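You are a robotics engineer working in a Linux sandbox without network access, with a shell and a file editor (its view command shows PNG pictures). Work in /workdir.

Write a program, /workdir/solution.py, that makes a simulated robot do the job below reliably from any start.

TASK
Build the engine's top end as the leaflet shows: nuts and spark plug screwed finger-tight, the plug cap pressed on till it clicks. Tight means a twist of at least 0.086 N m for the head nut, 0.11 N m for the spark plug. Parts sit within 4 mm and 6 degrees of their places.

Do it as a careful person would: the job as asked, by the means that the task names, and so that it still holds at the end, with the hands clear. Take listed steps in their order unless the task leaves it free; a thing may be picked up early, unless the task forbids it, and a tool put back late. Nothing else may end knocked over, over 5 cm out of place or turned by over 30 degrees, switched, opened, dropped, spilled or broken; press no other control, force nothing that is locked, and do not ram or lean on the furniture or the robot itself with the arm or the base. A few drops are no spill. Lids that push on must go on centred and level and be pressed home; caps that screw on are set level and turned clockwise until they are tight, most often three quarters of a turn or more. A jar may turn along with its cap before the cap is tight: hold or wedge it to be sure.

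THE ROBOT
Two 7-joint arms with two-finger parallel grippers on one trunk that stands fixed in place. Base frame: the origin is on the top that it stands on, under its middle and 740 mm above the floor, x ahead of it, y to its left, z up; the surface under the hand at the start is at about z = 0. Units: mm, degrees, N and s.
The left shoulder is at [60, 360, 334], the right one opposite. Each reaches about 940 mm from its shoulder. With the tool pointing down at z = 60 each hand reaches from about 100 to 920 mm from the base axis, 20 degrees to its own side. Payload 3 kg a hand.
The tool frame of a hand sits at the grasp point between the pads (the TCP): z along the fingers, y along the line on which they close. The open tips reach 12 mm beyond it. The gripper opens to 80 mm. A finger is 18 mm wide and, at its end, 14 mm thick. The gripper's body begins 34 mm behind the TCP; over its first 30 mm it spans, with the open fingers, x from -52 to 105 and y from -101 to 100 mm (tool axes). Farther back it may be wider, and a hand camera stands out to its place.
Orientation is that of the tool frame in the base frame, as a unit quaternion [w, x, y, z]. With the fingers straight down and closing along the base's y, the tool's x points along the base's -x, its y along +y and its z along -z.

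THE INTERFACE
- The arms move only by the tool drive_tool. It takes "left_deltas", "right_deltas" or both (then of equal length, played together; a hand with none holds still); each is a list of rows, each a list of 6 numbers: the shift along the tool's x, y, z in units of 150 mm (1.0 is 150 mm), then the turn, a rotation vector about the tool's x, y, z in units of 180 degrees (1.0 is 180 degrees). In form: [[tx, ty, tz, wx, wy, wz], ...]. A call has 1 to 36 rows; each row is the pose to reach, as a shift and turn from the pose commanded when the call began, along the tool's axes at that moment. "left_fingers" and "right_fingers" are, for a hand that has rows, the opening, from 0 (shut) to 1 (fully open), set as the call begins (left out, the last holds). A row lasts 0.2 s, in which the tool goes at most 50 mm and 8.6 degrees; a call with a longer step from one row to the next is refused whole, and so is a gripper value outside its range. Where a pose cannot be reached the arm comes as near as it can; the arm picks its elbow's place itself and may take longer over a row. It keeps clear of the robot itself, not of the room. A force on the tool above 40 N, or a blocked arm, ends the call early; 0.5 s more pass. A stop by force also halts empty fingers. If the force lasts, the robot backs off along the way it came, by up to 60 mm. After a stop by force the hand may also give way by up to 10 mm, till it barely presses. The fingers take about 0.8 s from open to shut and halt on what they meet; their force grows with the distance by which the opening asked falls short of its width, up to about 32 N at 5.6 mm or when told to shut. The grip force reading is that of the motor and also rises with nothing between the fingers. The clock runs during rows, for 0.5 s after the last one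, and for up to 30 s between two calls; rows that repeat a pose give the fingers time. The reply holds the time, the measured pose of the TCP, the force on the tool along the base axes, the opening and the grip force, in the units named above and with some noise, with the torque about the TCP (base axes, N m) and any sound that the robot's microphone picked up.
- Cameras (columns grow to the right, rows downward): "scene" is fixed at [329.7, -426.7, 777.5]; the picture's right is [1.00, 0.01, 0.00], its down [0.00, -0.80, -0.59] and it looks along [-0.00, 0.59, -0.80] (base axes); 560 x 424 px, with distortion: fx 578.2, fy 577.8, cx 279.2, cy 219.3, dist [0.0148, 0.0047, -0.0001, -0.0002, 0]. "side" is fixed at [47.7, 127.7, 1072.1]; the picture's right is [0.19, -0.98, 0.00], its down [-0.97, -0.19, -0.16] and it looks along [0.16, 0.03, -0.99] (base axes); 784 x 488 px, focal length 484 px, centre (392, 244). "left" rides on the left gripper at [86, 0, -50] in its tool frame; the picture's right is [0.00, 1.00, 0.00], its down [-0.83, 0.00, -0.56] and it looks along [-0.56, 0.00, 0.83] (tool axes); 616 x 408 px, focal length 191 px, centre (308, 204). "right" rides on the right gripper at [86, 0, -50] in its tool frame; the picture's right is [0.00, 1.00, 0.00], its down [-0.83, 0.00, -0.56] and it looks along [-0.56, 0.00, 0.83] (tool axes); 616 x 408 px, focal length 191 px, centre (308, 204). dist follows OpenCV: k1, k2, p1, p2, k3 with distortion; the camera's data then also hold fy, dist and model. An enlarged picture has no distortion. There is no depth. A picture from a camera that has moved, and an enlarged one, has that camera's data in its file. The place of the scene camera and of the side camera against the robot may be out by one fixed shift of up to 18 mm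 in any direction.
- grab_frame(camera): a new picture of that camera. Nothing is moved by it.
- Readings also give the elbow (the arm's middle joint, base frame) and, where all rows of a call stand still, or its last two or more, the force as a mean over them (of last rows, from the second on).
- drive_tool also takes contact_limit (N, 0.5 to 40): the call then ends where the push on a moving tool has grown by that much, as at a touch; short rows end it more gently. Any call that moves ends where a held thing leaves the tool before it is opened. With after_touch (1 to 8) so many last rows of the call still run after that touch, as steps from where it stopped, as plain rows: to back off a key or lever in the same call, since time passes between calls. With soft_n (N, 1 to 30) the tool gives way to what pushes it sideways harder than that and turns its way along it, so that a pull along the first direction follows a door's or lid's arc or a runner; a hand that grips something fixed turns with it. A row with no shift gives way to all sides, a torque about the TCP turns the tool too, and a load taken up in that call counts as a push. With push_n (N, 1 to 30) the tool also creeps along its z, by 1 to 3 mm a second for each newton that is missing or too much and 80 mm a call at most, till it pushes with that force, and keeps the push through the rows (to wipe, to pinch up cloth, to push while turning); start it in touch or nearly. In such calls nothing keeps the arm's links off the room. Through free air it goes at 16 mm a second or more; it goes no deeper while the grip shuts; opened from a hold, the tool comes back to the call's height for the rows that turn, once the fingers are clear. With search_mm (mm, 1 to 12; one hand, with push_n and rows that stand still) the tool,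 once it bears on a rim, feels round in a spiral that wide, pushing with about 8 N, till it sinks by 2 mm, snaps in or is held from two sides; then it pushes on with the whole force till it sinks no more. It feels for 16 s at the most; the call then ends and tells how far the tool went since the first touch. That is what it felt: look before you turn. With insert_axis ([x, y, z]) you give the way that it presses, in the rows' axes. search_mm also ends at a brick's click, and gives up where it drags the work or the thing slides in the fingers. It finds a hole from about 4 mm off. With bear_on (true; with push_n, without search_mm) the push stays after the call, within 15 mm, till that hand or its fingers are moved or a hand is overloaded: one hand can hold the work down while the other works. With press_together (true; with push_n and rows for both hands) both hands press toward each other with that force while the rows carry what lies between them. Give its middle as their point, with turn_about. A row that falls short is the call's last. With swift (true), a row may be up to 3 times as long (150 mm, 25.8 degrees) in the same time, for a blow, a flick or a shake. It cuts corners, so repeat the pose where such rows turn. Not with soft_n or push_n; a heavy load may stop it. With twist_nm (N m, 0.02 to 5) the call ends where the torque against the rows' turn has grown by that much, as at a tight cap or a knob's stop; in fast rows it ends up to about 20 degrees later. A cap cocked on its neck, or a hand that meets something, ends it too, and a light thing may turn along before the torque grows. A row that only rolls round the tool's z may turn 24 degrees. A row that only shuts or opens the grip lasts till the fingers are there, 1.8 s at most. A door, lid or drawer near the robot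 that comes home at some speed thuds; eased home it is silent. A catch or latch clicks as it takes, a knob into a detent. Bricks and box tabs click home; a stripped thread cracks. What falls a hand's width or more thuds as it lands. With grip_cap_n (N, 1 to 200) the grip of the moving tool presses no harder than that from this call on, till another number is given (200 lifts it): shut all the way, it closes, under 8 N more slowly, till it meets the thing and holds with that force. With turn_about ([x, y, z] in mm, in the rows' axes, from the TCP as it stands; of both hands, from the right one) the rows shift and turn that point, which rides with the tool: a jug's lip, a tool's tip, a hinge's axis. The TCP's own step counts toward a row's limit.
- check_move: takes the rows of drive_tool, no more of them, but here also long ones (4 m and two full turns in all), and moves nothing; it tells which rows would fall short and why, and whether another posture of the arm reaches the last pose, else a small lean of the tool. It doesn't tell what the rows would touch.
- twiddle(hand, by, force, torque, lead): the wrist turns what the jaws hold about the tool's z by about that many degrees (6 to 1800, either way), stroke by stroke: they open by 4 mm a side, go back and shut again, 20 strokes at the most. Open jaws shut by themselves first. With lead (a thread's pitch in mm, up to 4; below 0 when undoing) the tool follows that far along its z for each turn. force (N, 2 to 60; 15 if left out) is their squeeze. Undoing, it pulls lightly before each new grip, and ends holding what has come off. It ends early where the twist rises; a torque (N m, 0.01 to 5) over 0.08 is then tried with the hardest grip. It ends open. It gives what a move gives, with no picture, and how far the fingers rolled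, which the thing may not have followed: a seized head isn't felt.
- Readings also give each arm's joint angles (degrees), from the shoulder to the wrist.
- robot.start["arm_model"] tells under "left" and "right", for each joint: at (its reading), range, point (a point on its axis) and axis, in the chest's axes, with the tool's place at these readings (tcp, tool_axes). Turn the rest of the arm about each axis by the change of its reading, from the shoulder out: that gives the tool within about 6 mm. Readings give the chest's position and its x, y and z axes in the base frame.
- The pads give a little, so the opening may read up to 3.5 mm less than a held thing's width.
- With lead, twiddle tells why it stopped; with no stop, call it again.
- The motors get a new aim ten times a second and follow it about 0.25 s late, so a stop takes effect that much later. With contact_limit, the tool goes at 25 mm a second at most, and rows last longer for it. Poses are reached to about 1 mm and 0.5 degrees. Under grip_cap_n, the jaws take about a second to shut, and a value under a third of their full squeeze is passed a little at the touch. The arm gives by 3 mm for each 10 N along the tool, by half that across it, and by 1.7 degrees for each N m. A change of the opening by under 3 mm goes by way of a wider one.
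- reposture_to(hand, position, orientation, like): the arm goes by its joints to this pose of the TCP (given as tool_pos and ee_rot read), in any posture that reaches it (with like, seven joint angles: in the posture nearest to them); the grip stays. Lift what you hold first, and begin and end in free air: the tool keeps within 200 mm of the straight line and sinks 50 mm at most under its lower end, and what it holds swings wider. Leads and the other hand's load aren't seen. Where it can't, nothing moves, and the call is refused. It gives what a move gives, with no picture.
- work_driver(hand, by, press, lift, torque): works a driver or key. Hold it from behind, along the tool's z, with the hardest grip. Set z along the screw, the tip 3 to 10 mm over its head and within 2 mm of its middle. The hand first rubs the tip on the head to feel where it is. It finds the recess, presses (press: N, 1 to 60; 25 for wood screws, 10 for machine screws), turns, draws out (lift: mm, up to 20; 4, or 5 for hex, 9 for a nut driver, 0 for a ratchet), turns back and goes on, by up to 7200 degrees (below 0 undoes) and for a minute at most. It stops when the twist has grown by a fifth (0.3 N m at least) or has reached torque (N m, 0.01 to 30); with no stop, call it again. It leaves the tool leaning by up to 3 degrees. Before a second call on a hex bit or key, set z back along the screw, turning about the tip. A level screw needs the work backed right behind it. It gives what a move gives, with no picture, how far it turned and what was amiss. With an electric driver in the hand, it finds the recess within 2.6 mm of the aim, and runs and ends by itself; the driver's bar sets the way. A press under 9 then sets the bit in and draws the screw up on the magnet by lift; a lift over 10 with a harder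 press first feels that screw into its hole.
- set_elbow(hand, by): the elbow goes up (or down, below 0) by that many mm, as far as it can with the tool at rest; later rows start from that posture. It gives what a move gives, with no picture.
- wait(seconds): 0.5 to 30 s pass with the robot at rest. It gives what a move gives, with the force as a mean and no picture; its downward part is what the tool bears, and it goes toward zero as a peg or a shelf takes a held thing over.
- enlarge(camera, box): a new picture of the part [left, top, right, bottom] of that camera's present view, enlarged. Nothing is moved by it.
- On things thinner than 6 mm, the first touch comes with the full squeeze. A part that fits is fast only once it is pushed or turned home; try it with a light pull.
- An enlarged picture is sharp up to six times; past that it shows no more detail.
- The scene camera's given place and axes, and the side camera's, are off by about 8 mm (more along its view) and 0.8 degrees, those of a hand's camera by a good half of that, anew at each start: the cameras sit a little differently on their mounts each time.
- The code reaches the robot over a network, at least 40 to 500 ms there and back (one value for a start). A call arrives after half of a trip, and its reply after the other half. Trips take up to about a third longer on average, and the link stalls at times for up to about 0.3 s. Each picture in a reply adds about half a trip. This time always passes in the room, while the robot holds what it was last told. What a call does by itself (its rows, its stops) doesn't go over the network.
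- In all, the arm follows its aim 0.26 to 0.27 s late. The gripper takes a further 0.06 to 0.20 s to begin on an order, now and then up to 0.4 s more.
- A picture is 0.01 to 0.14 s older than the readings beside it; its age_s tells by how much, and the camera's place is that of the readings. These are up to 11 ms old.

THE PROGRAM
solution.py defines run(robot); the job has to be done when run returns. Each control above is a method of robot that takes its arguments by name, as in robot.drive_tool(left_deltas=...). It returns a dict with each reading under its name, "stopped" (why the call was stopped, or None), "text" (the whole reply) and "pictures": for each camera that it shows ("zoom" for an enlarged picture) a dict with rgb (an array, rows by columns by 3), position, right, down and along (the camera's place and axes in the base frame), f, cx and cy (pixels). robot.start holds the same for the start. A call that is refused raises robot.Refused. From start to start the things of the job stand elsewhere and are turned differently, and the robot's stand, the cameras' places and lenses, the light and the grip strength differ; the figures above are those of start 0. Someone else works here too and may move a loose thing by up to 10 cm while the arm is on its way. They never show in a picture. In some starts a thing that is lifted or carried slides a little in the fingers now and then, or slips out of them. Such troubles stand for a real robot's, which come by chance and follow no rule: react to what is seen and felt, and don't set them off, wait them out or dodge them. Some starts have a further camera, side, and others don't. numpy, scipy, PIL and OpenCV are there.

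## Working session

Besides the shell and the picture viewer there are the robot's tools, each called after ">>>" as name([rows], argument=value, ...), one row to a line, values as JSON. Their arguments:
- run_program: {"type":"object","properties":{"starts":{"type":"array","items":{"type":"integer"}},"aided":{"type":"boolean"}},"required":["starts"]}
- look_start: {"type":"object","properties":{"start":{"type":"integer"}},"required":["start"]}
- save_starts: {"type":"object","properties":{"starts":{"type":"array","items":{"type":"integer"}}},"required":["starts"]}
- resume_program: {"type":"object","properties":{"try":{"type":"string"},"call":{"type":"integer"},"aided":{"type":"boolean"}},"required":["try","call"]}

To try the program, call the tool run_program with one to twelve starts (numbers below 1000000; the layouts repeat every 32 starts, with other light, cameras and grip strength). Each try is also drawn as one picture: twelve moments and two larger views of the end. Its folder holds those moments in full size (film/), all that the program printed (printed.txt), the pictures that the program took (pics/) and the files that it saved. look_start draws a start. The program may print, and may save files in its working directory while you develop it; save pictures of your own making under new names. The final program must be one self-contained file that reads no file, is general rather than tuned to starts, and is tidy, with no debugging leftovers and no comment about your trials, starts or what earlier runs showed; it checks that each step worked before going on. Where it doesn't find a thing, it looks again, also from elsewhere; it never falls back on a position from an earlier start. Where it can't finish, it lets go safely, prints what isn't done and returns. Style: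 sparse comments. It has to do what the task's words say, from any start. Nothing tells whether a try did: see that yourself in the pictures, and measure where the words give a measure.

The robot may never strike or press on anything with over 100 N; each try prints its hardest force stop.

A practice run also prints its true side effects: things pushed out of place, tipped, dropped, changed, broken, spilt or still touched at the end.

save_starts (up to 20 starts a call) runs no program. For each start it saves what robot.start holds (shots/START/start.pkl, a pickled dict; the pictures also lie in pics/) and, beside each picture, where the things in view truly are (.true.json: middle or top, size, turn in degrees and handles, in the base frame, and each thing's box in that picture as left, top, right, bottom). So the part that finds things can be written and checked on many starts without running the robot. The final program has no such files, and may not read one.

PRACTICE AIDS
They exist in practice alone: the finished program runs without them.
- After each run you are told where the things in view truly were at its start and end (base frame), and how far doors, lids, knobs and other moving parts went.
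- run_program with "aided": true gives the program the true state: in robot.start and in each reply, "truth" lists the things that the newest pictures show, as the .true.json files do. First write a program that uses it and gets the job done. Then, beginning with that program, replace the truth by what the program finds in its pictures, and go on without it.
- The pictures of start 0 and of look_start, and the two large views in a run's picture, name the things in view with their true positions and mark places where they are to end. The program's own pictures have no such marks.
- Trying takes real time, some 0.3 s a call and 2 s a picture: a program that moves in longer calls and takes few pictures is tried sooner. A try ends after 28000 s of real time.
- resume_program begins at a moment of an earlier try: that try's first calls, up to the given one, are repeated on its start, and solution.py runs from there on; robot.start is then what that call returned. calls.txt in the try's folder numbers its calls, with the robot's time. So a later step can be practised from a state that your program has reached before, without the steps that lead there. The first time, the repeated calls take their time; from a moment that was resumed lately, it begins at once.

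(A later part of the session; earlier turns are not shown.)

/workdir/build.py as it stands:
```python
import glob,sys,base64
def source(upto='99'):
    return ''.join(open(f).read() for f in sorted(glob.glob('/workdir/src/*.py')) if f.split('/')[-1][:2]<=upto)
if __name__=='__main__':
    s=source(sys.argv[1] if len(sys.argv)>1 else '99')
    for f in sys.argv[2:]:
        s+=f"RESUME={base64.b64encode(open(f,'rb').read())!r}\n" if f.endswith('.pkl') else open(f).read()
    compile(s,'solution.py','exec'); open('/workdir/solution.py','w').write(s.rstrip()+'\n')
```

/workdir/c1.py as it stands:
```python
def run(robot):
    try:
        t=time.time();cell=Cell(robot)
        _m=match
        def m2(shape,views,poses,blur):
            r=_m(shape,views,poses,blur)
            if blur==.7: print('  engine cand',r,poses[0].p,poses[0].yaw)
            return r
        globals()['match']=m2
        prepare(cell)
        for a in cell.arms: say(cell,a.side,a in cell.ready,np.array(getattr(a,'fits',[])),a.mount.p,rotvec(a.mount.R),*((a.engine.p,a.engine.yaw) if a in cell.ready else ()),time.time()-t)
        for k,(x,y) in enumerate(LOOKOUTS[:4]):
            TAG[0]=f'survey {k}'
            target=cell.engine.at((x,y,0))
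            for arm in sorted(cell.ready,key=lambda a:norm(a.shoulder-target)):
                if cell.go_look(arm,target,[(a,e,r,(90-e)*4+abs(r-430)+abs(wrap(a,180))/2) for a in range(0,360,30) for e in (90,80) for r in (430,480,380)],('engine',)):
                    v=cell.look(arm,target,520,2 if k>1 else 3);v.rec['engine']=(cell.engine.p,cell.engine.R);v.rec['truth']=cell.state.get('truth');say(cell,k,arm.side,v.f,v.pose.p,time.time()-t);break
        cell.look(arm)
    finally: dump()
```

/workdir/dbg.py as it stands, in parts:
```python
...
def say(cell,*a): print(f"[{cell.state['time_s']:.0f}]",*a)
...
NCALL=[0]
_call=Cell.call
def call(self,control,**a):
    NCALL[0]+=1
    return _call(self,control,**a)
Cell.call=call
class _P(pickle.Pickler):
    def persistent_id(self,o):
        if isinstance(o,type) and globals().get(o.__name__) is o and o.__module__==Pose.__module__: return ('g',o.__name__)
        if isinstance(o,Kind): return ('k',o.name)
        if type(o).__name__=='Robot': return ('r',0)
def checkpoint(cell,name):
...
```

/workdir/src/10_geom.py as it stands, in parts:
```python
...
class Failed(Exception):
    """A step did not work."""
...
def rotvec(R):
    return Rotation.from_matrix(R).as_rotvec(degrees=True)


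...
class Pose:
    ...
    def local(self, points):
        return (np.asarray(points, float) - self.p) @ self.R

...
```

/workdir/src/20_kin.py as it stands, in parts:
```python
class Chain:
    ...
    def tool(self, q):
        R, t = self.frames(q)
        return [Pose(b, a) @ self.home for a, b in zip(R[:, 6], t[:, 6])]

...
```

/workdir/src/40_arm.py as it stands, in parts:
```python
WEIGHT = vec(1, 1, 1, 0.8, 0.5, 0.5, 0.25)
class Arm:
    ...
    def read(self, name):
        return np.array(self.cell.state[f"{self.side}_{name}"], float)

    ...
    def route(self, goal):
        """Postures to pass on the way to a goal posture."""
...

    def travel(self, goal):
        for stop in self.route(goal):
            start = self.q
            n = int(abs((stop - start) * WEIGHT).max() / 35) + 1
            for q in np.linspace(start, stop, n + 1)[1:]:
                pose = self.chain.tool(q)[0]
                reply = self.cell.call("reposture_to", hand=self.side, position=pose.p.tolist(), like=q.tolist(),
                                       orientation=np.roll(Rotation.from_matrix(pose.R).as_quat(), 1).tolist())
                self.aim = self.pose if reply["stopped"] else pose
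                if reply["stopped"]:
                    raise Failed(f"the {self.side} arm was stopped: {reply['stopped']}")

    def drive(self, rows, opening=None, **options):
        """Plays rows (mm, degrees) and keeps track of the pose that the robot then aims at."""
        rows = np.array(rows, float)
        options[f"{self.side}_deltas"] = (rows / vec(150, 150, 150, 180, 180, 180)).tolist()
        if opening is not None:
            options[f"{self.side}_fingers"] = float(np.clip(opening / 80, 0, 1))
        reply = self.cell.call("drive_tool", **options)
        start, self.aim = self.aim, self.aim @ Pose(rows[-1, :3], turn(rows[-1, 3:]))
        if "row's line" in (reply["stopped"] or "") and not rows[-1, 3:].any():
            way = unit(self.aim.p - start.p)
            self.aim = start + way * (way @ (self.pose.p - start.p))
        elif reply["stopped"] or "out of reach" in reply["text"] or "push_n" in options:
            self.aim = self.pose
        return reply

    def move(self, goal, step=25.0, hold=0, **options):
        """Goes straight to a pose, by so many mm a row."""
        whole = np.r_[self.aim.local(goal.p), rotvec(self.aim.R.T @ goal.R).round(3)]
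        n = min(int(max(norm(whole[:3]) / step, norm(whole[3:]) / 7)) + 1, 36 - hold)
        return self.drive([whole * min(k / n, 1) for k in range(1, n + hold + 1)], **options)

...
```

View /workdir/v/a.png

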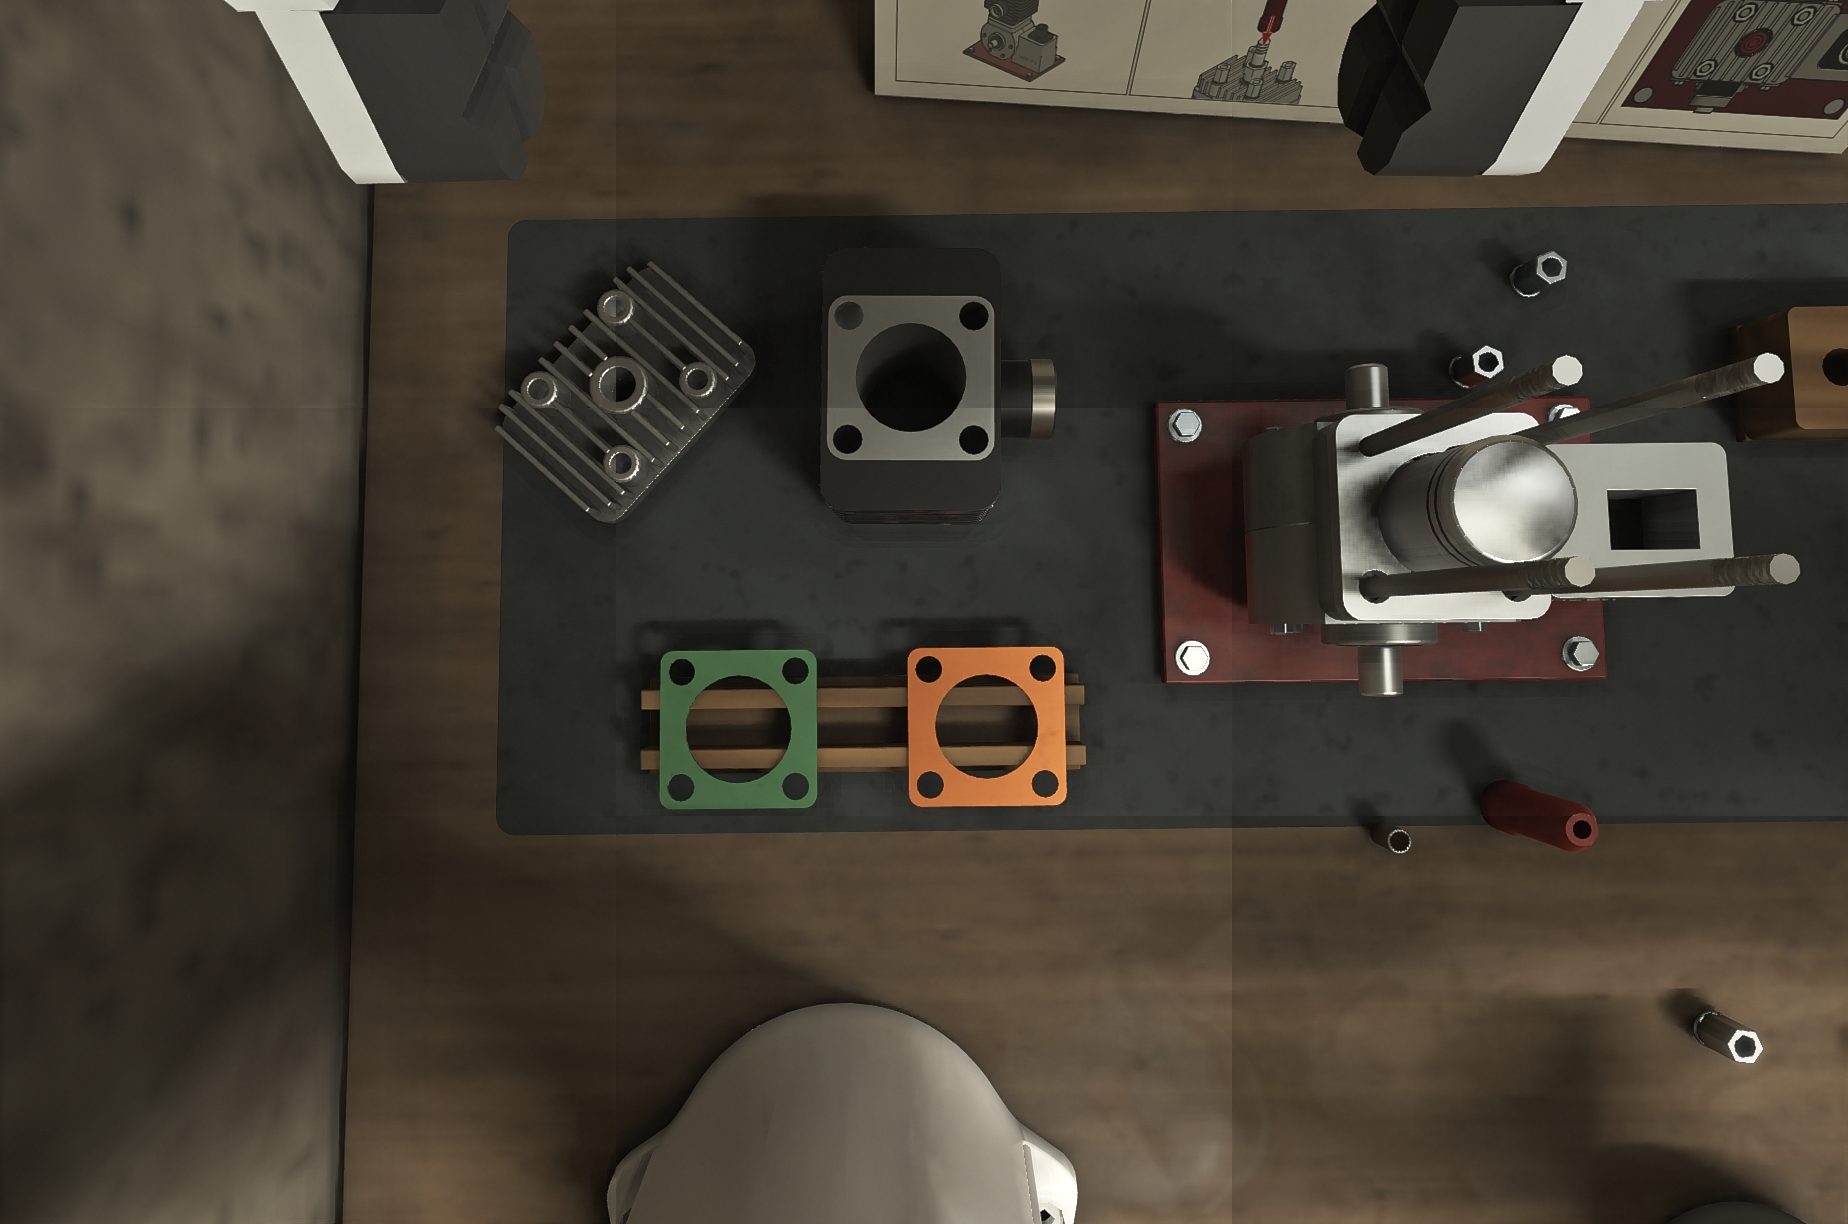

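```bash
cd /workdir; python3 - <<'E'
p='src/40_arm.py';s=open(p).read()
a=s.index("    def travel(");b=s.index("    def drive(")
s=s[:a]+'''    def travel(self, goal):
        for stop in self.route(goal):
            n = int(abs((stop - self.q) * WEIGHT).max() / 35) + 1
            for q in np.linspace(self.q, stop, n + 1)[1:]:
                pose = self.chain.tool(q)[0]
                try:
                    reply = self.cell.call("reposture_to", hand=self.side, position=pose.p.tolist(), like=q.tolist(),
                                           orientation=np.roll(Rotation.from_matrix(pose.R).as_quat(), 1).tolist())
                    self.aim = self.pose if reply["stopped"] else pose
                except Failed:
                    poses = self.chain.tool(np.linspace(self.q, q, 13)[1:])
                    reply = self.drive([self.row(pose) for pose in poses])
                if reply["stopped"]:
                    raise Failed(f"the {self.side} arm was stopped: {reply['stopped']}")

    def row(self, pose):
        return np.r_[self.aim.local(pose.p), rotvec(self.aim.R.T @ pose.R).round(3)]

'''+s[b:]
s=s.replace("whole = np.r_[self.aim.local(goal.p), rotvec(self.aim.R.T @ goal.R).round(3)]","whole = self.row(goal)")
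open(p,'w').write(s)
p='dbg.py';s=open(p).read()
s=s.replace('''    NCALL[0]+=1
    return _call(self,control,**a)''','''    NCALL[0]+=1
    try: r=_call(self,control,**a)
    except Failed as e:
        say(self,'REFUSED',e,{k:np.array(v) if k in('position','like') else '' for k,v in a.items()},a.get('hand'),[(x.q,x.pose.p) for x in self.arms]);raise
    x=[l[:160] for l in r['text'].split('\\n') if 'reach' in l or 'heard' in l or 'left the' in l or 'slip' in l]
    if x or r['stopped'] and not ('contact_limit' in a or control=='twiddle'): say(self,'NOTE',NCALL[0],control,r['stopped'],x)
    return r''')
open(p,'w').write(s)
E
sed -i 's/v=cell.look(arm,target,520,2 if k>1 else 3)/v=cell.look(arm,target,520,2)/; s/            if blur==.7: print.*/            pass/' c1.py
python3 build.py 89 dbg.py c1.py
```

```text
(no output)
```

>>> run_program(starts=[61,5,11,13,16,19,27,28,31,1,10,22], aided=true)

```text
start 61: the program ran to its end; ended at 86 s after 65 calls; force stops 0; side effects: none; picture: runs/020_start61/film.png
truly, at the start (base frame, mm): hollow dowel middle [217.0, 509.0, 8.0], turned 175.0 degrees; hollow dowel middle [59.0, 219.0, 8.0], turned -20.0 degrees; base gasket middle [245.0, 800.0, 19.0], turned -90.0 degrees; head gasket middle [245.0, 700.0, 19.0], turned -90.0 degrees; cylinder barrel middle [134.0, 520.0, 33.0], turned 164.0 degrees; cylinder head middle [88.0, 660.0, 12.0], turned -72.0 degrees; reed valve middle [305.0, 221.0, 25.0], turned 68.0 degrees; head nut middle [320.0, 318.0, 9.0], turned 54.0 degrees; head nut middle [413.0, 545.0, 9.0], turned 20.0 degrees; head nut middle [218.0, 594.0, 9.0], turned -175.0 degrees; head nut middle [446.0, 585.0, 9.0], turned -125.0 degrees; spark plug middle [282.0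, 278.0, 36.0], turned -173.0 degrees; plug cap middle [447.0, 284.0, 25.0], turned -105.0 degrees; damper leaflet middle [584.0, -115.0, 133.0], turned -90.0 degrees; perished bump stop middle [415.0, -65.0, 10.0], turned -90.0 degrees; scrap tray middle [325.0, 45.0, 15.0], turned -90.0 degrees
truly, at the end (base frame, mm): hollow dowel middle [217.0, 509.0, 8.0], turned 175.0 degrees; hollow dowel middle [59.0, 219.0, 8.0], turned -20.0 degrees; base gasket middle [245.0, 800.0, 19.0], turned -90.0 degrees; head gasket middle [245.0, 700.0, 19.0], turned -90.0 degrees; cylinder barrel middle [134.0, 520.0, 33.0], turned 164.0 degrees; cylinder head middle [88.0, 660.0, 12.0], turned -72.0 degrees; reed valve middle [305.0, 221.0, 25.0], turned 68.0 degrees; head nut middle [320.0, 318.0, 9.0], turned 54.0 degrees; head nut middle [413.0, 545.0, 9.0], turned 20.0 degrees; head nut middle [218.0, 594.0, 9.0], turned -175.0 degrees; head nut middle [446.0, 585.0, 9.0], turned -125.0 degrees; spark plug middle [282.0, 278.0, 36.0], turned -173.0 degrees; plug cap middle [447.0, 284.0, 25.0], turned -105.0 degrees
[42] REFUSED reposture_to was refused: it found no way there; nothing moved {'hand': '', 'position': array([172.38, 412.07, 299.98]), 'like': array([ 72.85,  54.71,  21.25,  41.18, -17.25,  86.2 ,  48.  ]), 'orientation': ''} right [(array([ -0.1, -45.1,   0.1, 100. ,  -0.1, 124.9,  -0.1]), array([249.8, 360.3, 696.7])), (array([ 52.4,  28.3,  16. ,  76.5, -10.1,  76.6,  45.2]), array([370.2, 266.4, 356.1]))]
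[45] NOTE 25 drive_tool None ['right hand out of reach, approached as far as the arm can: row 11 (row 11: the arm would meet the other arm; short by 21.0 mm and 1.0 degrees)']
[46] NOTE 26 drive_tool None ['right hand out of reach, approached as far as the arm can: row 1 (row 1: the arm would meet the other arm; short by 26.0 mm and 1.0 degrees)']
[52] left True [0.51 0.64 0.55 0.53 0.6 ] [-0.68  2.15  4.  ] [ 0.16 -0.13 -0.07] [320.35 555.54  -1.27] -0.06938958188955156 97.904137134552
[52] right True [0.57 0.56 0.57] [-3.37 -1.09  7.93] [-0.1   0.46 -0.01] [319.68 554.9   -1.2 ] 0.23368411607574657 97.90469598770142
[59] 0 left 663.6 [288.45 726.88 424.38] 105.6180489063263
[74] 1 left 664.4 [293.05 355.12 424.48] 118.66933393478394
[78] 2 left 664.9 [413.65 557.03 424.67] 124.91770339012146
[85] 3 left 664.0 [153.36 496.53 424.27] 133.93798804283142

start 5: the program ran to its end; ended at 79 s after 65 calls; force stops 0; side effects: none; picture: runs/020_start5/film.png
truly, at the start (base frame, mm): hollow dowel middle [256.0, -182.0, 8.0], turned 100.0 degrees; hollow dowel middle [123.0, 179.0, 8.0], turned -153.0 degrees; base gasket middle [245.0, 400.0, 19.0], turned -90.0 degrees; head gasket middle [245.0, 300.0, 19.0], turned -90.0 degrees; cylinder barrel middle [405.0, 324.0, 33.0], turned 123.0 degrees; cylinder head middle [279.0, 511.0, 12.0], turned 156.0 degrees; reed valve middle [285.0, -33.0, 25.0], turned 90.0 degrees; head nut middle [465.0, 106.0, 9.0], turned 106.0 degrees; head nut middle [473.0, -63.0, 9.0], turned -159.0 degrees; head nut middle [208.0, 128.0, 9.0], turned -118.0 degrees; head nut middle [187.0, 49.0, 9.0], turned -40.0 degrees; spark plug middle [460.0, 139.0, 10.0], turned 111.0 degrees; plug cap middle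 [310.0, -121.0, 25.0], turned 141.0 degrees; top end leaflet middle [618.0, 187.0, 133.0], turned -91.0 degrees
truly, at the end (base frame, mm): hollow dowel middle [256.0, -182.0, 8.0], turned 100.0 degrees; hollow dowel middle [123.0, 179.0, 8.0], turned -153.0 degrees; base gasket middle [245.0, 400.0, 19.0], turned -90.0 degrees; head gasket middle [245.0, 300.0, 19.0], turned -90.0 degrees; cylinder barrel middle [405.0, 324.0, 33.0], turned 123.0 degrees; cylinder head middle [279.0, 511.0, 12.0], turned 156.0 degrees; reed valve middle [285.0, -33.0, 25.0], turned 90.0 degrees; head nut middle [465.0, 106.0, 9.0], turned 106.0 degrees; head nut middle [473.0, -63.0, 9.0], turned -159.0 degrees; head nut middle [208.0, 128.0, 9.0], turned -118.0 degrees; head nut middle [187.0, 49.0, 9.0], turned -40.0 degrees; spark plug middle [460.0, 139.0, 10.0], turned 111.0 degrees; plug cap middle [310.0, -121.0, 25.0], turned 141.0 degrees; scrap tray middle [325.0, -355.0, 15.0], turned -90.0 degrees
[50] left True [0.6  0.65 0.61 0.59 0.61] [-3.95 -0.98 -1.67] [ 0.07 -0.04 -0.  ] [319.79 155.    -0.89] 0.07045875161306742 81.16898560523987
[50] right True [0.6  0.63 0.61 0.56 0.59] [-2.9  -0.01 -0.68] [ 0.71 -0.56  0.34] [320.87 154.66   0.12] -0.19022957321972342 81.16952419281006
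[62] 0 left 673.5 [287.7  321.05 430.5 ] 94.46675133705139
[68] 1 right 674.3 [291.35 -47.9  431.47] 101.74800753593445
[75] 2 left 605.1 [408.33 151.04 430.26] 109.6592788696289
[78] 3 left 674.7 [148.6   91.35 430.72] 115.00024914741516

start 11: the program ran to its end; ended at 72 s after 64 calls; force stops 0; side effects: none; picture: runs/020_start11/film.png
truly, at the start (base frame, mm): hollow dowel middle [293.0, 64.0, 8.0], turned -108.0 degrees; hollow dowel middle [200.0, 272.0, 8.0], turned -18.0 degrees; base gasket middle [245.0, 600.0, 19.0], turned -90.0 degrees; head gasket middle [245.0, 500.0, 19.0], turned -90.0 degrees; cylinder barrel middle [391.0, 471.0, 33.0], turned -110.0 degrees; cylinder head middle [389.0, 640.0, 12.0], turned -96.0 degrees; reed valve middle [465.0, 243.0, 25.0], turned -101.0 degrees; head nut middle [55.0, 183.0, 9.0], turned -35.0 degrees; head nut middle [442.0, 334.0, 9.0], turned 3.0 degrees; head nut middle [246.0, 136.0, 9.0], turned 44.0 degrees; head nut middle [232.0, 81.0, 9.0], turned 107.0 degrees; spark plug middle [282.0, 456.0, 36.0], turned -165.0 degrees; plug cap middle [278.0, 199.0, 25.0], turned 164.0 degrees; top end leaflet middle [616.0, 351.0, 133.0], turned -85.0 degrees; damper leaflet middle [584.0, -315.0, 133.0], turned -90.0 degrees
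truly, at the end (base frame, mm): hollow dowel middle [293.0, 64.0, 8.0], turned -108.0 degrees; hollow dowel middle [200.0, 272.0, 8.0], turned -18.0 degrees; base gasket middle [245.0, 600.0, 19.0], turned -90.0 degrees; head gasket middle [245.0, 500.0, 19.0], turned -90.0 degrees; cylinder barrel middle [391.0, 471.0, 33.0], turned -110.0 degrees; cylinder head middle [389.0, 640.0, 12.0], turned -96.0 degrees; reed valve middle [465.0, 243.0, 25.0], turned -101.0 degrees; head nut middle [55.0, 183.0, 9.0], turned -35.0 degrees; head nut middle [442.0, 334.0, 9.0], turned 3.0 degrees; head nut middle [246.0, 136.0, 9.0], turned 44.0 degrees; head nut middle [232.0, 81.0, 9.0], turned 107.0 degrees; spark plug middle [282.0, 456.0, 36.0], turned -165.0 degrees; plug cap middle [278.0, 199.0, 25.0], turned 164.0 degrees
[45] left True [0.65 0.61 0.56 0.57 0.6 ] [ 1.43 -3.64  9.71] [-0.63 -0.24 -0.3 ] [319.5  354.56  -0.37] -0.012171858901836913 72.63560223579407
[45] right True [0.62 0.6  0.62 0.55 0.58] [-5.49 -1.58  3.2 ] [-0.03 -0.13  0.14] [320.54 355.09  -0.01] -0.22156750221653757 72.6363172531128
[53] 0 left 654.9 [285.31 524.37 419.13] 81.9334363937378
[63] 1 left 654.0 [285.72 156.11 419.04] 92.0527138710022
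[66] 2 left 654.9 [406.49 355.54 419.35] 96.73811388015747
[72] 3 left 654.3 [146.4  295.83 419.15] 103.83928346633911

start 13: the program ran to its end; ended at 99 s after 67 calls; force stops 0; side effects: none; picture: runs/020_start13/film.png
truly, at the start (base frame, mm): hollow dowel middle [114.0, -123.0, 8.0], turned -24.0 degrees; hollow dowel middle [79.0, 34.0, 8.0], turned 162.0 degrees; base gasket middle [245.0, 400.0, 19.0], turned -90.0 degrees; head gasket middle [245.0, 300.0, 19.0], turned -90.0 degrees; cylinder barrel middle [382.0, 263.0, 33.0], turned -120.0 degrees; cylinder head middle [374.0, 456.0, 12.0], turned 5.0 degrees; reed valve middle [429.0, 131.0, 25.0], turned -94.0 degrees; head nut middle [425.0, 69.0, 9.0], turned 112.0 degrees; head nut middle [327.0, 6.0, 9.0], turned -96.0 degrees; head nut middle [193.0, 182.0, 9.0], turned 123.0 degrees; head nut middle [228.0, -168.0, 9.0], turned 33.0 degrees; spark plug middle [190.0, 139.0, 36.0], turned -67.0 degrees; plug cap middle [317.0, -44.0, 25.0], turned 94.0 degrees; top end leaflet middle [593.0, 45.0, 133.0], turned -98.0 degrees
truly, at the end (base frame, mm): hollow dowel middle [114.0, -123.0, 8.0], turned -24.0 degrees; hollow dowel middle [79.0, 34.0, 8.0], turned 162.0 degrees; base gasket middle [245.0, 400.0, 19.0], turned -90.0 degrees; head gasket middle [245.0, 300.0, 19.0], turned -90.0 degrees; cylinder barrel middle [382.0, 263.0, 33.0], turned -120.0 degrees; cylinder head middle [374.0, 456.0, 12.0], turned 5.0 degrees; reed valve middle [429.0, 131.0, 25.0], turned -94.0 degrees; head nut middle [425.0, 69.0, 9.0], turned 112.0 degrees; head nut middle [327.0, 6.0, 9.0], turned -96.0 degrees; head nut middle [193.0, 182.0, 9.0], turned 123.0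 degrees; head nut middle [228.0, -168.0, 9.0], turned 33.0 degrees; spark plug middle [190.0, 139.0, 36.0], turned -67.0 degrees; plug cap middle [317.0, -44.0, 25.0], turned 94.0 degrees; scrap tray middle [325.0, -355.0, 15.0], turned -90.0 degrees
[61] left True [0.58 0.62 0.57 0.59 0.6 ] [-6.6   1.61  4.47] [-0.19 -0.33  0.64] [319.49 155.6   -0.58] -0.006328359158699876 83.18585062026978
[61] right True [0.59 0.62 0.57 0.54 0.54] [ 1.05 -0.1   7.03] [ 0.51  0.32 -0.13] [320.23 155.29   0.43] -0.04013222594309224 83.18881750106812
[75] 0 left 663.8 [291.53 319.7  424.96] 97.7325987815857
[83] 1 right 661.0 [290.23 -42.95 423.18] 104.76075148582458
[91] 2 left 591.6 [412.42 148.63 425.79] 113.21781086921692
[96] 3 left 662.7 [151.04  89.11 424.85] 119.81881356239319

start 16: the program ran to its end; ended at 81 s after 64 calls; force stops 0; side effects: none; picture: runs/020_start16/film.png
truly, at the start (base frame, mm): hollow dowel middle [326.0, 173.0, 8.0], turned -67.0 degrees; hollow dowel middle [88.0, 228.0, 8.0], turned -47.0 degrees; base gasket middle [245.0, 600.0, 19.0], turned -90.0 degrees; head gasket middle [245.0, 500.0, 19.0], turned -90.0 degrees; cylinder barrel middle [366.0, 666.0, 33.0], turned 41.0 degrees; cylinder head middle [35.0, 563.0, 12.0], turned -72.0 degrees; reed valve middle [244.0, 77.0, 25.0], turned -41.0 degrees; head nut middle [389.0, 472.0, 9.0], turned -40.0 degrees; head nut middle [189.0, 354.0, 9.0], turned -52.0 degrees; head nut middle [228.0, 226.0, 9.0], turned -152.0 degrees; head nut middle [111.0, 78.0, 9.0], turned -178.0 degrees; spark plug middle [389.0, 223.0, 36.0], turned 113.0 degrees; plug cap middle [221.0, 312.0, 25.0], turned -104.0 degrees; top end leaflet middle [552.0, 276.0, 133.0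], turned -87.0 degrees
truly, at the end (base frame, mm): hollow dowel middle [326.0, 173.0, 8.0], turned -67.0 degrees; hollow dowel middle [88.0, 228.0, 8.0], turned -47.0 degrees; base gasket middle [245.0, 600.0, 19.0], turned -90.0 degrees; head gasket middle [245.0, 500.0, 19.0], turned -90.0 degrees; cylinder barrel middle [366.0, 666.0, 33.0], turned 41.0 degrees; cylinder head middle [35.0, 563.0, 12.0], turned -72.0 degrees; reed valve middle [244.0, 77.0, 25.0], turned -41.0 degrees; head nut middle [389.0, 472.0, 9.0], turned -40.0 degrees; head nut middle [189.0, 354.0, 9.0], turned -52.0 degrees; head nut middle [228.0, 226.0, 9.0], turned -152.0 degrees; head nut middle [111.0, 78.0, 9.0], turned -178.0 degrees; spark plug middle [389.0, 223.0, 36.0], turned 113.0 degrees; plug cap middle [221.0, 312.0, 25.0], turned -104.0 degrees; top end leaflet middle [552.0, 276.0, 133.0], turned -87.0 degrees
[50] left True [0.53 0.61 0.64 0.61 0.6 ] [-3.5  -4.4  -2.28] [-0.22 -0.01  0.21] [319.66 355.32  -0.29] -0.08354342389939433 77.55087518692017
[50] right True [0.61 0.62 0.61 0.57 0.61] [-4.52  3.88 -3.45] [ 0.14 -0.04 -0.09] [320.08 354.73   0.63] 0.1639619488567879 77.55150103569031
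[58] 0 left 674.7 [288.01 520.79 431.74] 86.78567218780518
[70] 1 left 674.7 [284.95 152.29 431.45] 98.50300312042236
[74] 2 left 675.9 [405.25 352.3  431.85] 104.61609268188477
[80] 3 left 674.7 [144.95 292.29 431.23] 111.76760268211365

start 19: the program ran to its end; ended at 82 s after 64 calls; force stops 0; side effects: none; picture: runs/020_start19/film.png
truly, at the start (base frame, mm): hollow dowel middle [396.0, 152.0, 8.0], turned -150.0 degrees; hollow dowel middle [416.0, 524.0, 8.0], turned -133.0 degrees; base gasket middle [245.0, 800.0, 19.0], turned -90.0 degrees; head gasket middle [245.0, 700.0, 19.0], turned -90.0 degrees; cylinder barrel middle [379.0, 694.0, 33.0], turned -10.0 degrees; cylinder head middle [362.0, 829.0, 12.0], turned 142.0 degrees; reed valve middle [203.0, 587.0, 25.0], turned -14.0 degrees; head nut middle [280.0, 366.0, 9.0], turned 121.0 degrees; head nut middle [319.0, 384.0, 9.0], turned -179.0 degrees; head nut middle [434.0, 589.0, 9.0], turned -9.0 degrees; head nut middle [198.0, 297.0, 9.0], turned 24.0 degrees; spark plug middle [265.0, 241.0, 36.0], turned -162.0 degrees; plug cap middle [393.0, 191.0, 25.0], turned 124.0 degrees; damper leaflet middle [584.0, -115.0, 133.0], turned -90.0 degrees; top end leaflet middle [606.0, 586.0, 133.0], turned -89.0 degrees; perished bump stop middle [415.0, -65.0, 10.0], turned -90.0 degrees
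truly, at the end (base frame, mm): hollow dowel middle [396.0, 152.0, 8.0], turned -150.0 degrees; hollow dowel middle [416.0, 524.0, 8.0], turned -133.0 degrees; base gasket middle [245.0, 800.0, 19.0], turned -90.0 degrees; head gasket middle [245.0, 700.0, 19.0], turned -90.0 degrees; cylinder barrel middle [379.0, 694.0, 33.0], turned -10.0 degrees; cylinder head middle [362.0, 829.0, 12.0], turned 142.0 degrees; reed valve middle [203.0, 587.0, 25.0], turned -14.0 degrees; head nut middle [280.0, 366.0, 9.0], turned 121.0 degrees; head nut middle [319.0, 384.0, 9.0], turned -179.0 degrees; head nut middle [434.0, 589.0, 9.0], turned -9.0 degrees; head nut middle [198.0, 297.0, 9.0], turned 24.0 degrees; spark plug middle [265.0, 241.0, 36.0], turned -162.0 degrees; plug cap middle [393.0, 191.0, 25.0], turned 124.0 degrees
[33] REFUSED reposture_to was refused: it found no way there; nothing moved {'hand': '', 'position': array([171.71, 411.13, 300.02]), 'like': array([ 72.87,  54.14,  20.89,  42.17, -16.84,  85.75,  48.  ]), 'orientation': ''} right [(array([  0. , -45. ,   0. , 100.1,   0. , 124.8,   0. ]), array([250.5, 359.8, 696.5])), (array([ 50.3,  33.5,  14.9,  66.5, -10.2,  81.3,  42.2]), array([422.4, 262. , 366.5]))]
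[37] NOTE 22 drive_tool None ['right hand out of reach, approached as far as the arm can: row 11 (row 11: the arm would meet the other arm; short by 17.0 mm and 1.0 degrees)']
[38] NOTE 23 drive_tool None ['right hand out of reach, approached as far as the arm can: row 1 (row 1: the arm would meet the other arm; short by 25.0 mm and 1.0 degrees)']
[47] left True [0.54 0.6  0.56 0.56 0.59] [-2.5   0.63  6.88] [ 0.16  0.16 -0.28] [319.46 554.75  -0.59] -0.08344098742792129 68.94051599502563
[47] right True [0.58 0.55 0.55] [-1.14  2.25  1.69] [ 0.39  0.21 -0.33] [320.12 554.97  -0.59] 0.29305892434813224 68.94107818603516
[55] 0 left 660.4 [288.35 727.19 422.78] 77.70906805992126
[68] 1 left 660.2 [290.52 352.78 422.59] 88.60753798484802
[72] 2 left 660.6 [411.14 553.48 422.39] 93.73479890823364
[80] 3 left 659.3 [151.04 493.21 422.09] 102.15821743011475

start 27: the program ran to its end; ended at 73 s after 65 calls; force stops 0; side effects: none; picture: runs/020_start27/film.png
truly, at the start (base frame, mm): hollow dowel middle [249.0, 210.0, 8.0], turned -40.0 degrees; hollow dowel middle [207.0, 56.0, 8.0], turned -56.0 degrees; base gasket middle [245.0, 400.0, 19.0], turned -90.0 degrees; head gasket middle [245.0, 300.0, 19.0], turned -90.0 degrees; cylinder barrel middle [43.0, 184.0, 33.0], turned 163.0 degrees; cylinder head middle [423.0, 455.0, 12.0], turned -43.0 degrees; reed valve middle [305.0, -4.0, 25.0], turned -14.0 degrees; head nut middle [367.0, 279.0, 9.0], turned -81.0 degrees; head nut middle [302.0, -57.0, 9.0], turned 87.0 degrees; head nut middle [331.0, -148.0, 9.0], turned 128.0 degrees; head nut middle [146.0, 160.0, 9.0], turned 18.0 degrees; spark plug middle [231.0, 222.0, 10.0], turned -171.0 degrees; plug cap middle [105.0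, -166.0, 25.0], turned 102.0 degrees; top end leaflet middle [570.0, 39.0, 133.0], turned -83.0 degrees
truly, at the end (base frame, mm): hollow dowel middle [249.0, 210.0, 8.0], turned -40.0 degrees; hollow dowel middle [207.0, 56.0, 8.0], turned -56.0 degrees; base gasket middle [245.0, 400.0, 19.0], turned -90.0 degrees; head gasket middle [245.0, 300.0, 19.0], turned -90.0 degrees; cylinder barrel middle [43.0, 184.0, 33.0], turned 163.0 degrees; cylinder head middle [423.0, 455.0, 12.0], turned -43.0 degrees; reed valve middle [305.0, -4.0, 25.0], turned -14.0 degrees; head nut middle [367.0, 279.0, 9.0], turned -81.0 degrees; head nut middle [302.0, -57.0, 9.0], turned 87.0 degrees; head nut middle [331.0, -148.0, 9.0], turned 128.0 degrees; head nut middle [146.0, 160.0, 9.0], turned 18.0 degrees; spark plug middle [231.0, 222.0, 10.0], turned -171.0 degrees; plug cap middle [105.0, -166.0, 25.0], turned 102.0 degrees; scrap tray middle [325.0, -355.0, 15.0], turned -90.0 degrees; top end leaflet middle [570.0, 39.0, 133.0], turned -83.0 degrees
[47] left True [0.59 0.57 0.58 0.6  0.59] [ 2.21 -1.38  4.38] [-0.11  0.58 -0.21] [320.08 154.31  -0.03] 0.3453036244402739 79.11073684692383
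[47] right True [0.58 0.6  0.54 0.51 0.58] [ 0.92  3.61 -1.65] [ 0.45 -0.07  0.21] [319.68 155.12   0.37] -0.16476846886550056 79.11133980751038
[58] 0 left 662.7 [288.37 326.51 425.12] 90.96927523612976
[64] 1 right 674.7 [294.69 -44.58 433.2 ] 98.2505989074707
[70] 2 left 593.8 [410.65 157.   424.91] 105.99475693702698
[73] 3 left 664.3 [150.15  95.21 425.33] 111.04347562789917

start 28: the program ran to its end; ended at 76 s after 65 calls; force stops 0; side effects: none; picture: runs/020_start28/film.png
truly, at the start (base frame, mm): hollow dowel middle [319.0, -16.0, 8.0], turned -101.0 degrees; hollow dowel middle [382.0, -196.0, 8.0], turned -66.0 degrees; base gasket middle [245.0, 400.0, 19.0], turned -90.0 degrees; head gasket middle [245.0, 300.0, 19.0], turned -90.0 degrees; cylinder barrel middle [365.0, 306.0, 33.0], turned -74.0 degrees; cylinder head middle [406.0, 434.0, 12.0], turned -85.0 degrees; reed valve middle [263.0, 56.0, 31.0], turned 53.0 degrees; head nut middle [435.0, 212.0, 9.0], turned -49.0 degrees; head nut middle [444.0, 149.0, 9.0], turned 32.0 degrees; head nut middle [112.0, -114.0, 9.0], turned -175.0 degrees; head nut middle [327.0, -152.0, 9.0], turned -10.0 degrees; spark plug middle [440.0, -51.0, 36.0], turned -81.0 degrees; plug cap middle [329.0, -109.0, 25.0], turned -33.0 degrees; top end leaflet middle [609.0, 127.0, 133.0], turned -84.0 degrees
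truly, at the end (base frame, mm): hollow dowel middle [319.0, -16.0, 8.0], turned -101.0 degrees; hollow dowel middle [382.0, -196.0, 8.0], turned -66.0 degrees; base gasket middle [245.0, 400.0, 19.0], turned -90.0 degrees; head gasket middle [245.0, 300.0, 19.0], turned -90.0 degrees; cylinder barrel middle [365.0, 306.0, 33.0], turned -74.0 degrees; cylinder head middle [406.0, 434.0, 12.0], turned -85.0 degrees; reed valve middle [263.0, 56.0, 31.0], turned 53.0 degrees; head nut middle [435.0, 212.0, 9.0], turned -49.0 degrees; head nut middle [444.0, 149.0, 9.0], turned 32.0 degrees; head nut middle [112.0, -114.0, 9.0], turned -175.0 degrees; head nut middle [327.0, -152.0, 9.0], turned -10.0 degrees; spark plug middle [440.0, -51.0, 36.0], turned -81.0 degrees; plug cap middle [329.0, -109.0, 25.0], turned -33.0 degrees; scrap tray middle [325.0, -355.0, 15.0], turned -90.0 degrees
[48] left True [0.56 0.59 0.53 0.53 0.57] [-3.09  0.11 -1.3 ] [ 0.4  -0.03 -0.19] [319.82 154.86   0.18] 0.16587516547625558 77.1592607498169
[48] right True [0.55 0.57 0.58 0.53 0.56] [ 0.6  -4.43  9.78] [ 0.12  0.27 -0.08] [320.32 154.34  -0.28] -0.18150472740135884 77.16000247001648
[60] 0 left 673.5 [289.51 322.41 431.41] 89.63379740715027
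[67] 1 right 657.1 [287.49 -44.53 421.32] 96.76765584945679
[73] 2 left 606.8 [409.69 152.21 431.66] 103.0411171913147
[76] 3 left 672.7 [149.62  91.31 431.01] 108.61859130859375

start 31: the program ran to its end; ended at 86 s after 71 calls; force stops 0; side effects: none; picture: runs/020_start31/film.png
truly, at the start (base frame, mm): hollow dowel middle [283.0, 1.0, 8.0], turned -69.0 degrees; hollow dowel middle [416.0, 65.0, 8.0], turned 111.0 degrees; base gasket middle [195.0, 400.0, 19.0], turned -90.0 degrees; head gasket middle [195.0, 300.0, 19.0], turned -90.0 degrees; cylinder barrel middle [313.0, 301.0, 33.0], turned 116.0 degrees; cylinder head middle [344.0, 433.0, 12.0], turned -27.0 degrees; reed valve middle [382.0, 139.0, 25.0], turned 30.0 degrees; head nut middle [119.0, -89.0, 9.0], turned -168.0 degrees; head nut middle [153.0, 173.0, 9.0], turned -104.0 degrees; head nut middle [157.0, 216.0, 9.0], turned 142.0 degrees; head nut middle [195.0, -45.0, 9.0], turned -144.0 degrees; spark plug middle [216.0, 248.0, 36.0], turned 88.0 degrees; plug cap middle [127.0, 33.0, 25.0], turned 38.0 degrees; top end leaflet middle [546.0, 240.0, 133.0], turned -89.0 degrees
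truly, at the end (base frame, mm): hollow dowel middle [283.0, 1.0, 8.0], turned -69.0 degrees; hollow dowel middle [416.0, 65.0, 8.0], turned 111.0 degrees; base gasket middle [195.0, 400.0, 19.0], turned -90.0 degrees; head gasket middle [195.0, 300.0, 19.0], turned -90.0 degrees; cylinder barrel middle [313.0, 301.0, 33.0], turned 116.0 degrees; cylinder head middle [344.0, 433.0, 12.0], turned -27.0 degrees; reed valve middle [382.0, 139.0, 25.0], turned 30.0 degrees; head nut middle [119.0, -89.0, 9.0], turned -168.0 degrees; head nut middle [153.0, 173.0, 9.0], turned -104.0 degrees; head nut middle [157.0, 216.0, 9.0], turned 142.0 degrees; head nut middle [195.0, -45.0, 9.0], turned -144.0 degrees; spark plug middle [216.0, 248.0, 36.0], turned 88.0 degrees; plug cap middle [127.0, 33.0, 25.0], turned 38.0 degrees; scrap tray middle [275.0, -355.0, 15.0], turned -90.0 degrees
[55] left True [0.56 0.6  0.56 0.55 0.61] [-0.14  0.94 -2.53] [ 0.24 -0.07 -0.12] [269.94 155.7   -0.96] 0.06460652770071292 75.05876064300537
[55] right True [0.56 0.59 0.58 0.58 0.55] [-5.86 -0.46 -0.21] [ 0.23 -0.2  -0.16] [269.99 154.76   0.78] 0.07958656617681166 75.05958580970764
[66] 0 left 675.3 [240.34 326.07 431.19] 86.87695050239563
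[73] 1 right 671.2 [240.85 -50.36 429.98] 95.13637614250183
[80] 2 left 675.3 [360.74 155.55 431.39] 102.13944339752197
[84] 3 left 674.1 [100.54  96.37 430.99] 108.01578950881958

start 1: the program ran to its end; ended at 87 s after 68 calls; force stops 0; side effects: none; picture: runs/020_start1/film.png
truly, at the start (base frame, mm): hollow dowel middle [299.0, 259.0, 8.0], turned 120.0 degrees; hollow dowel middle [315.0, -7.0, 8.0], turned -85.0 degrees; base gasket middle [245.0, 400.0, 19.0], turned -90.0 degrees; head gasket middle [245.0, 300.0, 19.0], turned -90.0 degrees; cylinder barrel middle [391.0, 295.0, 33.0], turned 128.0 degrees; cylinder head middle [356.0, 420.0, 12.0], turned 176.0 degrees; reed valve middle [124.0, 122.0, 25.0], turned -96.0 degrees; head nut middle [234.0, -10.0, 9.0], turned 80.0 degrees; head nut middle [170.0, -13.0, 9.0], turned 48.0 degrees; head nut middle [333.0, -211.0, 9.0], turned 52.0 degrees; head nut middle [246.0, 122.0, 9.0], turned 117.0 degrees; spark plug middle [187.0, 190.0, 36.0], turned 75.0 degrees; plug cap middle [354.0, -255.0, 25.0], turned 98.0 degrees; top end leaflet middle [571.0, 155.0, 133.0], turned -91.0 degrees
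truly, at the end (base frame, mm): hollow dowel middle [299.0, 259.0, 8.0], turned 120.0 degrees; hollow dowel middle [315.0, -7.0, 8.0], turned -85.0 degrees; base gasket middle [245.0, 400.0, 19.0], turned -90.0 degrees; head gasket middle [245.0, 300.0, 19.0], turned -90.0 degrees; cylinder barrel middle [391.0, 295.0, 33.0], turned 128.0 degrees; cylinder head middle [356.0, 420.0, 12.0], turned 176.0 degrees; reed valve middle [124.0, 122.0, 25.0], turned -96.0 degrees; head nut middle [234.0, -10.0, 9.0], turned 80.0 degrees; head nut middle [170.0, -13.0, 9.0], turned 48.0 degrees; head nut middle [333.0, -211.0, 9.0], turned 52.0 degrees; head nut middle [246.0, 122.0, 9.0], turned 117.0 degrees; spark plug middle [187.0, 190.0, 36.0], turned 75.0 degrees; plug cap middle [354.0, -255.0, 25.0], turned 98.0 degrees; scrap tray middle [325.0, -355.0, 15.0], turned -90.0 degrees
[57] left True [0.56 0.57 0.57 0.58 0.58] [-4.05  1.72 -6.44] [0.12 0.18 0.25] [320.38 154.68  -0.84] -0.26942611975296527 87.11341166496277
[57] right True [0.58 0.62 0.58 0.55 0.55] [ 0.86 -0.79  1.18] [ 0.04  0.34 -0.08] [319.44 155.06   0.29] 0.004622532800729763 87.11398577690125
[69] 0 left 680.6 [293.03 320.33 435.33] 99.9013774394989
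[76] 1 right 669.7 [288.5  -44.44 429.06] 107.43033051490784
[83] 2 left 680.5 [412.23 149.65 435.25] 115.31754088401794
[86] 3 left 681.2 [149.85  90.87 435.25] 120.52069687843323

start 10: the program ran to its end; ended at 78 s after 64 calls; force stops 0; side effects: none; picture: runs/020_start10/film.png
truly, at the start (base frame, mm): hollow dowel middle [218.0, -214.0, 8.0], turned -73.0 degrees; hollow dowel middle [413.0, 23.0, 8.0], turned -60.0 degrees; base gasket middle [245.0, 400.0, 19.0], turned -90.0 degrees; head gasket middle [245.0, 300.0, 19.0], turned -90.0 degrees; cylinder barrel middle [96.0, 181.0, 33.0], turned -48.0 degrees; cylinder head middle [382.0, 400.0, 12.0], turned -154.0 degrees; reed valve middle [142.0, 24.0, 25.0], turned 22.0 degrees; head nut middle [489.0, -133.0, 9.0], turned -132.0 degrees; head nut middle [224.0, -127.0, 9.0], turned -22.0 degrees; head nut middle [193.0, 139.0, 9.0], turned -45.0 degrees; head nut middle [188.0, -127.0, 9.0], turned 112.0 degrees; spark plug middle [267.0, 192.0, 42.0], turned 165.0 degrees; plug cap middle [347.0, -71.0, 25.0], turned 33.0 degrees; top end leaflet middle [592.0, 158.0, 133.0], turned -99.0 degrees
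truly, at the end (base frame, mm): hollow dowel middle [218.0, -214.0, 8.0], turned -73.0 degrees; hollow dowel middle [413.0, 23.0, 8.0], turned -60.0 degrees; base gasket middle [245.0, 400.0, 19.0], turned -90.0 degrees; head gasket middle [245.0, 300.0, 19.0], turned -90.0 degrees; cylinder barrel middle [96.0, 181.0, 33.0], turned -48.0 degrees; cylinder head middle [382.0, 400.0, 12.0], turned -154.0 degrees; reed valve middle [142.0, 24.0, 25.0], turned 22.0 degrees; head nut middle [489.0, -133.0, 9.0], turned -132.0 degrees; head nut middle [224.0, -127.0, 9.0], turned -22.0 degrees; head nut middle [193.0, 139.0, 9.0], turned -45.0 degrees; head nut middle [188.0, -127.0, 9.0], turned 112.0 degrees; spark plug middle [267.0, 192.0, 42.0], turned 165.0 degrees; plug cap middle [347.0, -71.0, 25.0], turned 33.0 degrees; scrap tray middle [325.0, -355.0, 15.0], turned -90.0 degrees
[47] left True [0.54 0.58 0.59 0.55 0.52] [ 0.01 -1.48 -2.66] [ 0.42 -0.17  0.05] [319.37 155.33  -0.46] 0.07028896581925605 80.83540177345276
[47] right True [0.61 0.58 0.53 0.54 0.55] [4.38 5.69 1.19] [ 0.35 -0.16 -0.11] [319.79 154.81  -0.31] 0.22408404933043582 80.83623743057251
[60] 0 left 676.5 [287.34 325.41 432.05] 92.18622636795044
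[67] 1 right 669.5 [296.25 -41.11 429.84] 99.89549112319946
[74] 2 left 609.5 [407.63 155.81 431.43] 109.13527846336365
[77] 3 left 675.9 [147.53  96.03 431.95] 114.92265009880066

start 22: the program ran to its end; ended at 87 s after 66 calls; force stops 0; side effects: none; picture: runs/020_start22/film.png
truly, at the start (base frame, mm): hollow dowel middle [120.0, 99.0, 8.0], turned 95.0 degrees; hollow dowel middle [214.0, 190.0, 8.0], turned 129.0 degrees; base gasket middle [245.0, 400.0, 19.0], turned -90.0 degrees; head gasket middle [245.0, 300.0, 19.0], turned -90.0 degrees; cylinder barrel middle [387.0, 352.0, 33.0], turned -122.0 degrees; cylinder head middle [367.0, 498.0, 12.0], turned -18.0 degrees; reed valve middle [146.0, -101.0, 25.0], turned -29.0 degrees; head nut middle [303.0, -25.0, 9.0], turned -20.0 degrees; head nut middle [205.0, -18.0, 9.0], turned -170.0 degrees; head nut middle [375.0, -199.0, 9.0], turned -11.0 degrees; head nut middle [165.0, -264.0, 9.0], turned 173.0 degrees; spark plug middle [353.0, 5.0, 36.0], turned 86.0 degrees; plug cap middle [275.0, -129.0, 25.0], turned 28.0 degrees; top end leaflet middle [589.0, 90.0, 133.0], turned -84.0 degrees; damper leaflet middle [584.0, -515.0, 133.0], turned -90.0 degrees
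truly, at the end (base frame, mm): hollow dowel middle [120.0, 99.0, 8.0], turned 95.0 degrees; hollow dowel middle [214.0, 190.0, 8.0], turned 129.0 degrees; base gasket middle [245.0, 400.0, 19.0], turned -90.0 degrees; head gasket middle [245.0, 300.0, 19.0], turned -90.0 degrees; cylinder barrel middle [387.0, 352.0, 33.0], turned -122.0 degrees; cylinder head middle [367.0, 498.0, 12.0], turned -18.0 degrees; reed valve middle [146.0, -101.0, 25.0], turned -29.0 degrees; head nut middle [303.0, -25.0, 9.0], turned -20.0 degrees; head nut middle [205.0, -18.0, 9.0], turned -170.0 degrees; head nut middle [375.0, -199.0, 9.0], turned -11.0 degrees; head nut middle [165.0, -264.0, 9.0], turned 173.0 degrees; spark plug middle [353.0, 5.0, 36.0], turned 86.0 degrees; plug cap middle [275.0, -129.0, 25.0], turned 28.0 degrees; scrap tray middle [325.0, -355.0, 15.0], turned -90.0 degrees
[54] left True [0.56 0.63 0.61 0.6  0.61] [ 0.21  0.05 -5.06] [0.33 0.01 0.26] [319.6  155.59  -0.83] -0.10542831904828487 87.26458716392517
[54] right True [0.59 0.62 0.59 0.56 0.57] [ 2.35 -1.64 -5.47] [ 0.58 -0.05 -0.22] [320.36 154.72   0.62] -0.06657497425033977 87.26554703712463
[68] 0 left 680.0 [289.98 326.1  434.45] 100.61898064613342
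[74] 1 right 680.9 [288.38 -42.35 435.64] 108.4621753692627
[81] 2 left 612.1 [407.99 155.9  433.89] 116.84342408180237
[85] 3 left 679.3 [148.87  96.91 433.94] 122.71233606338501
```

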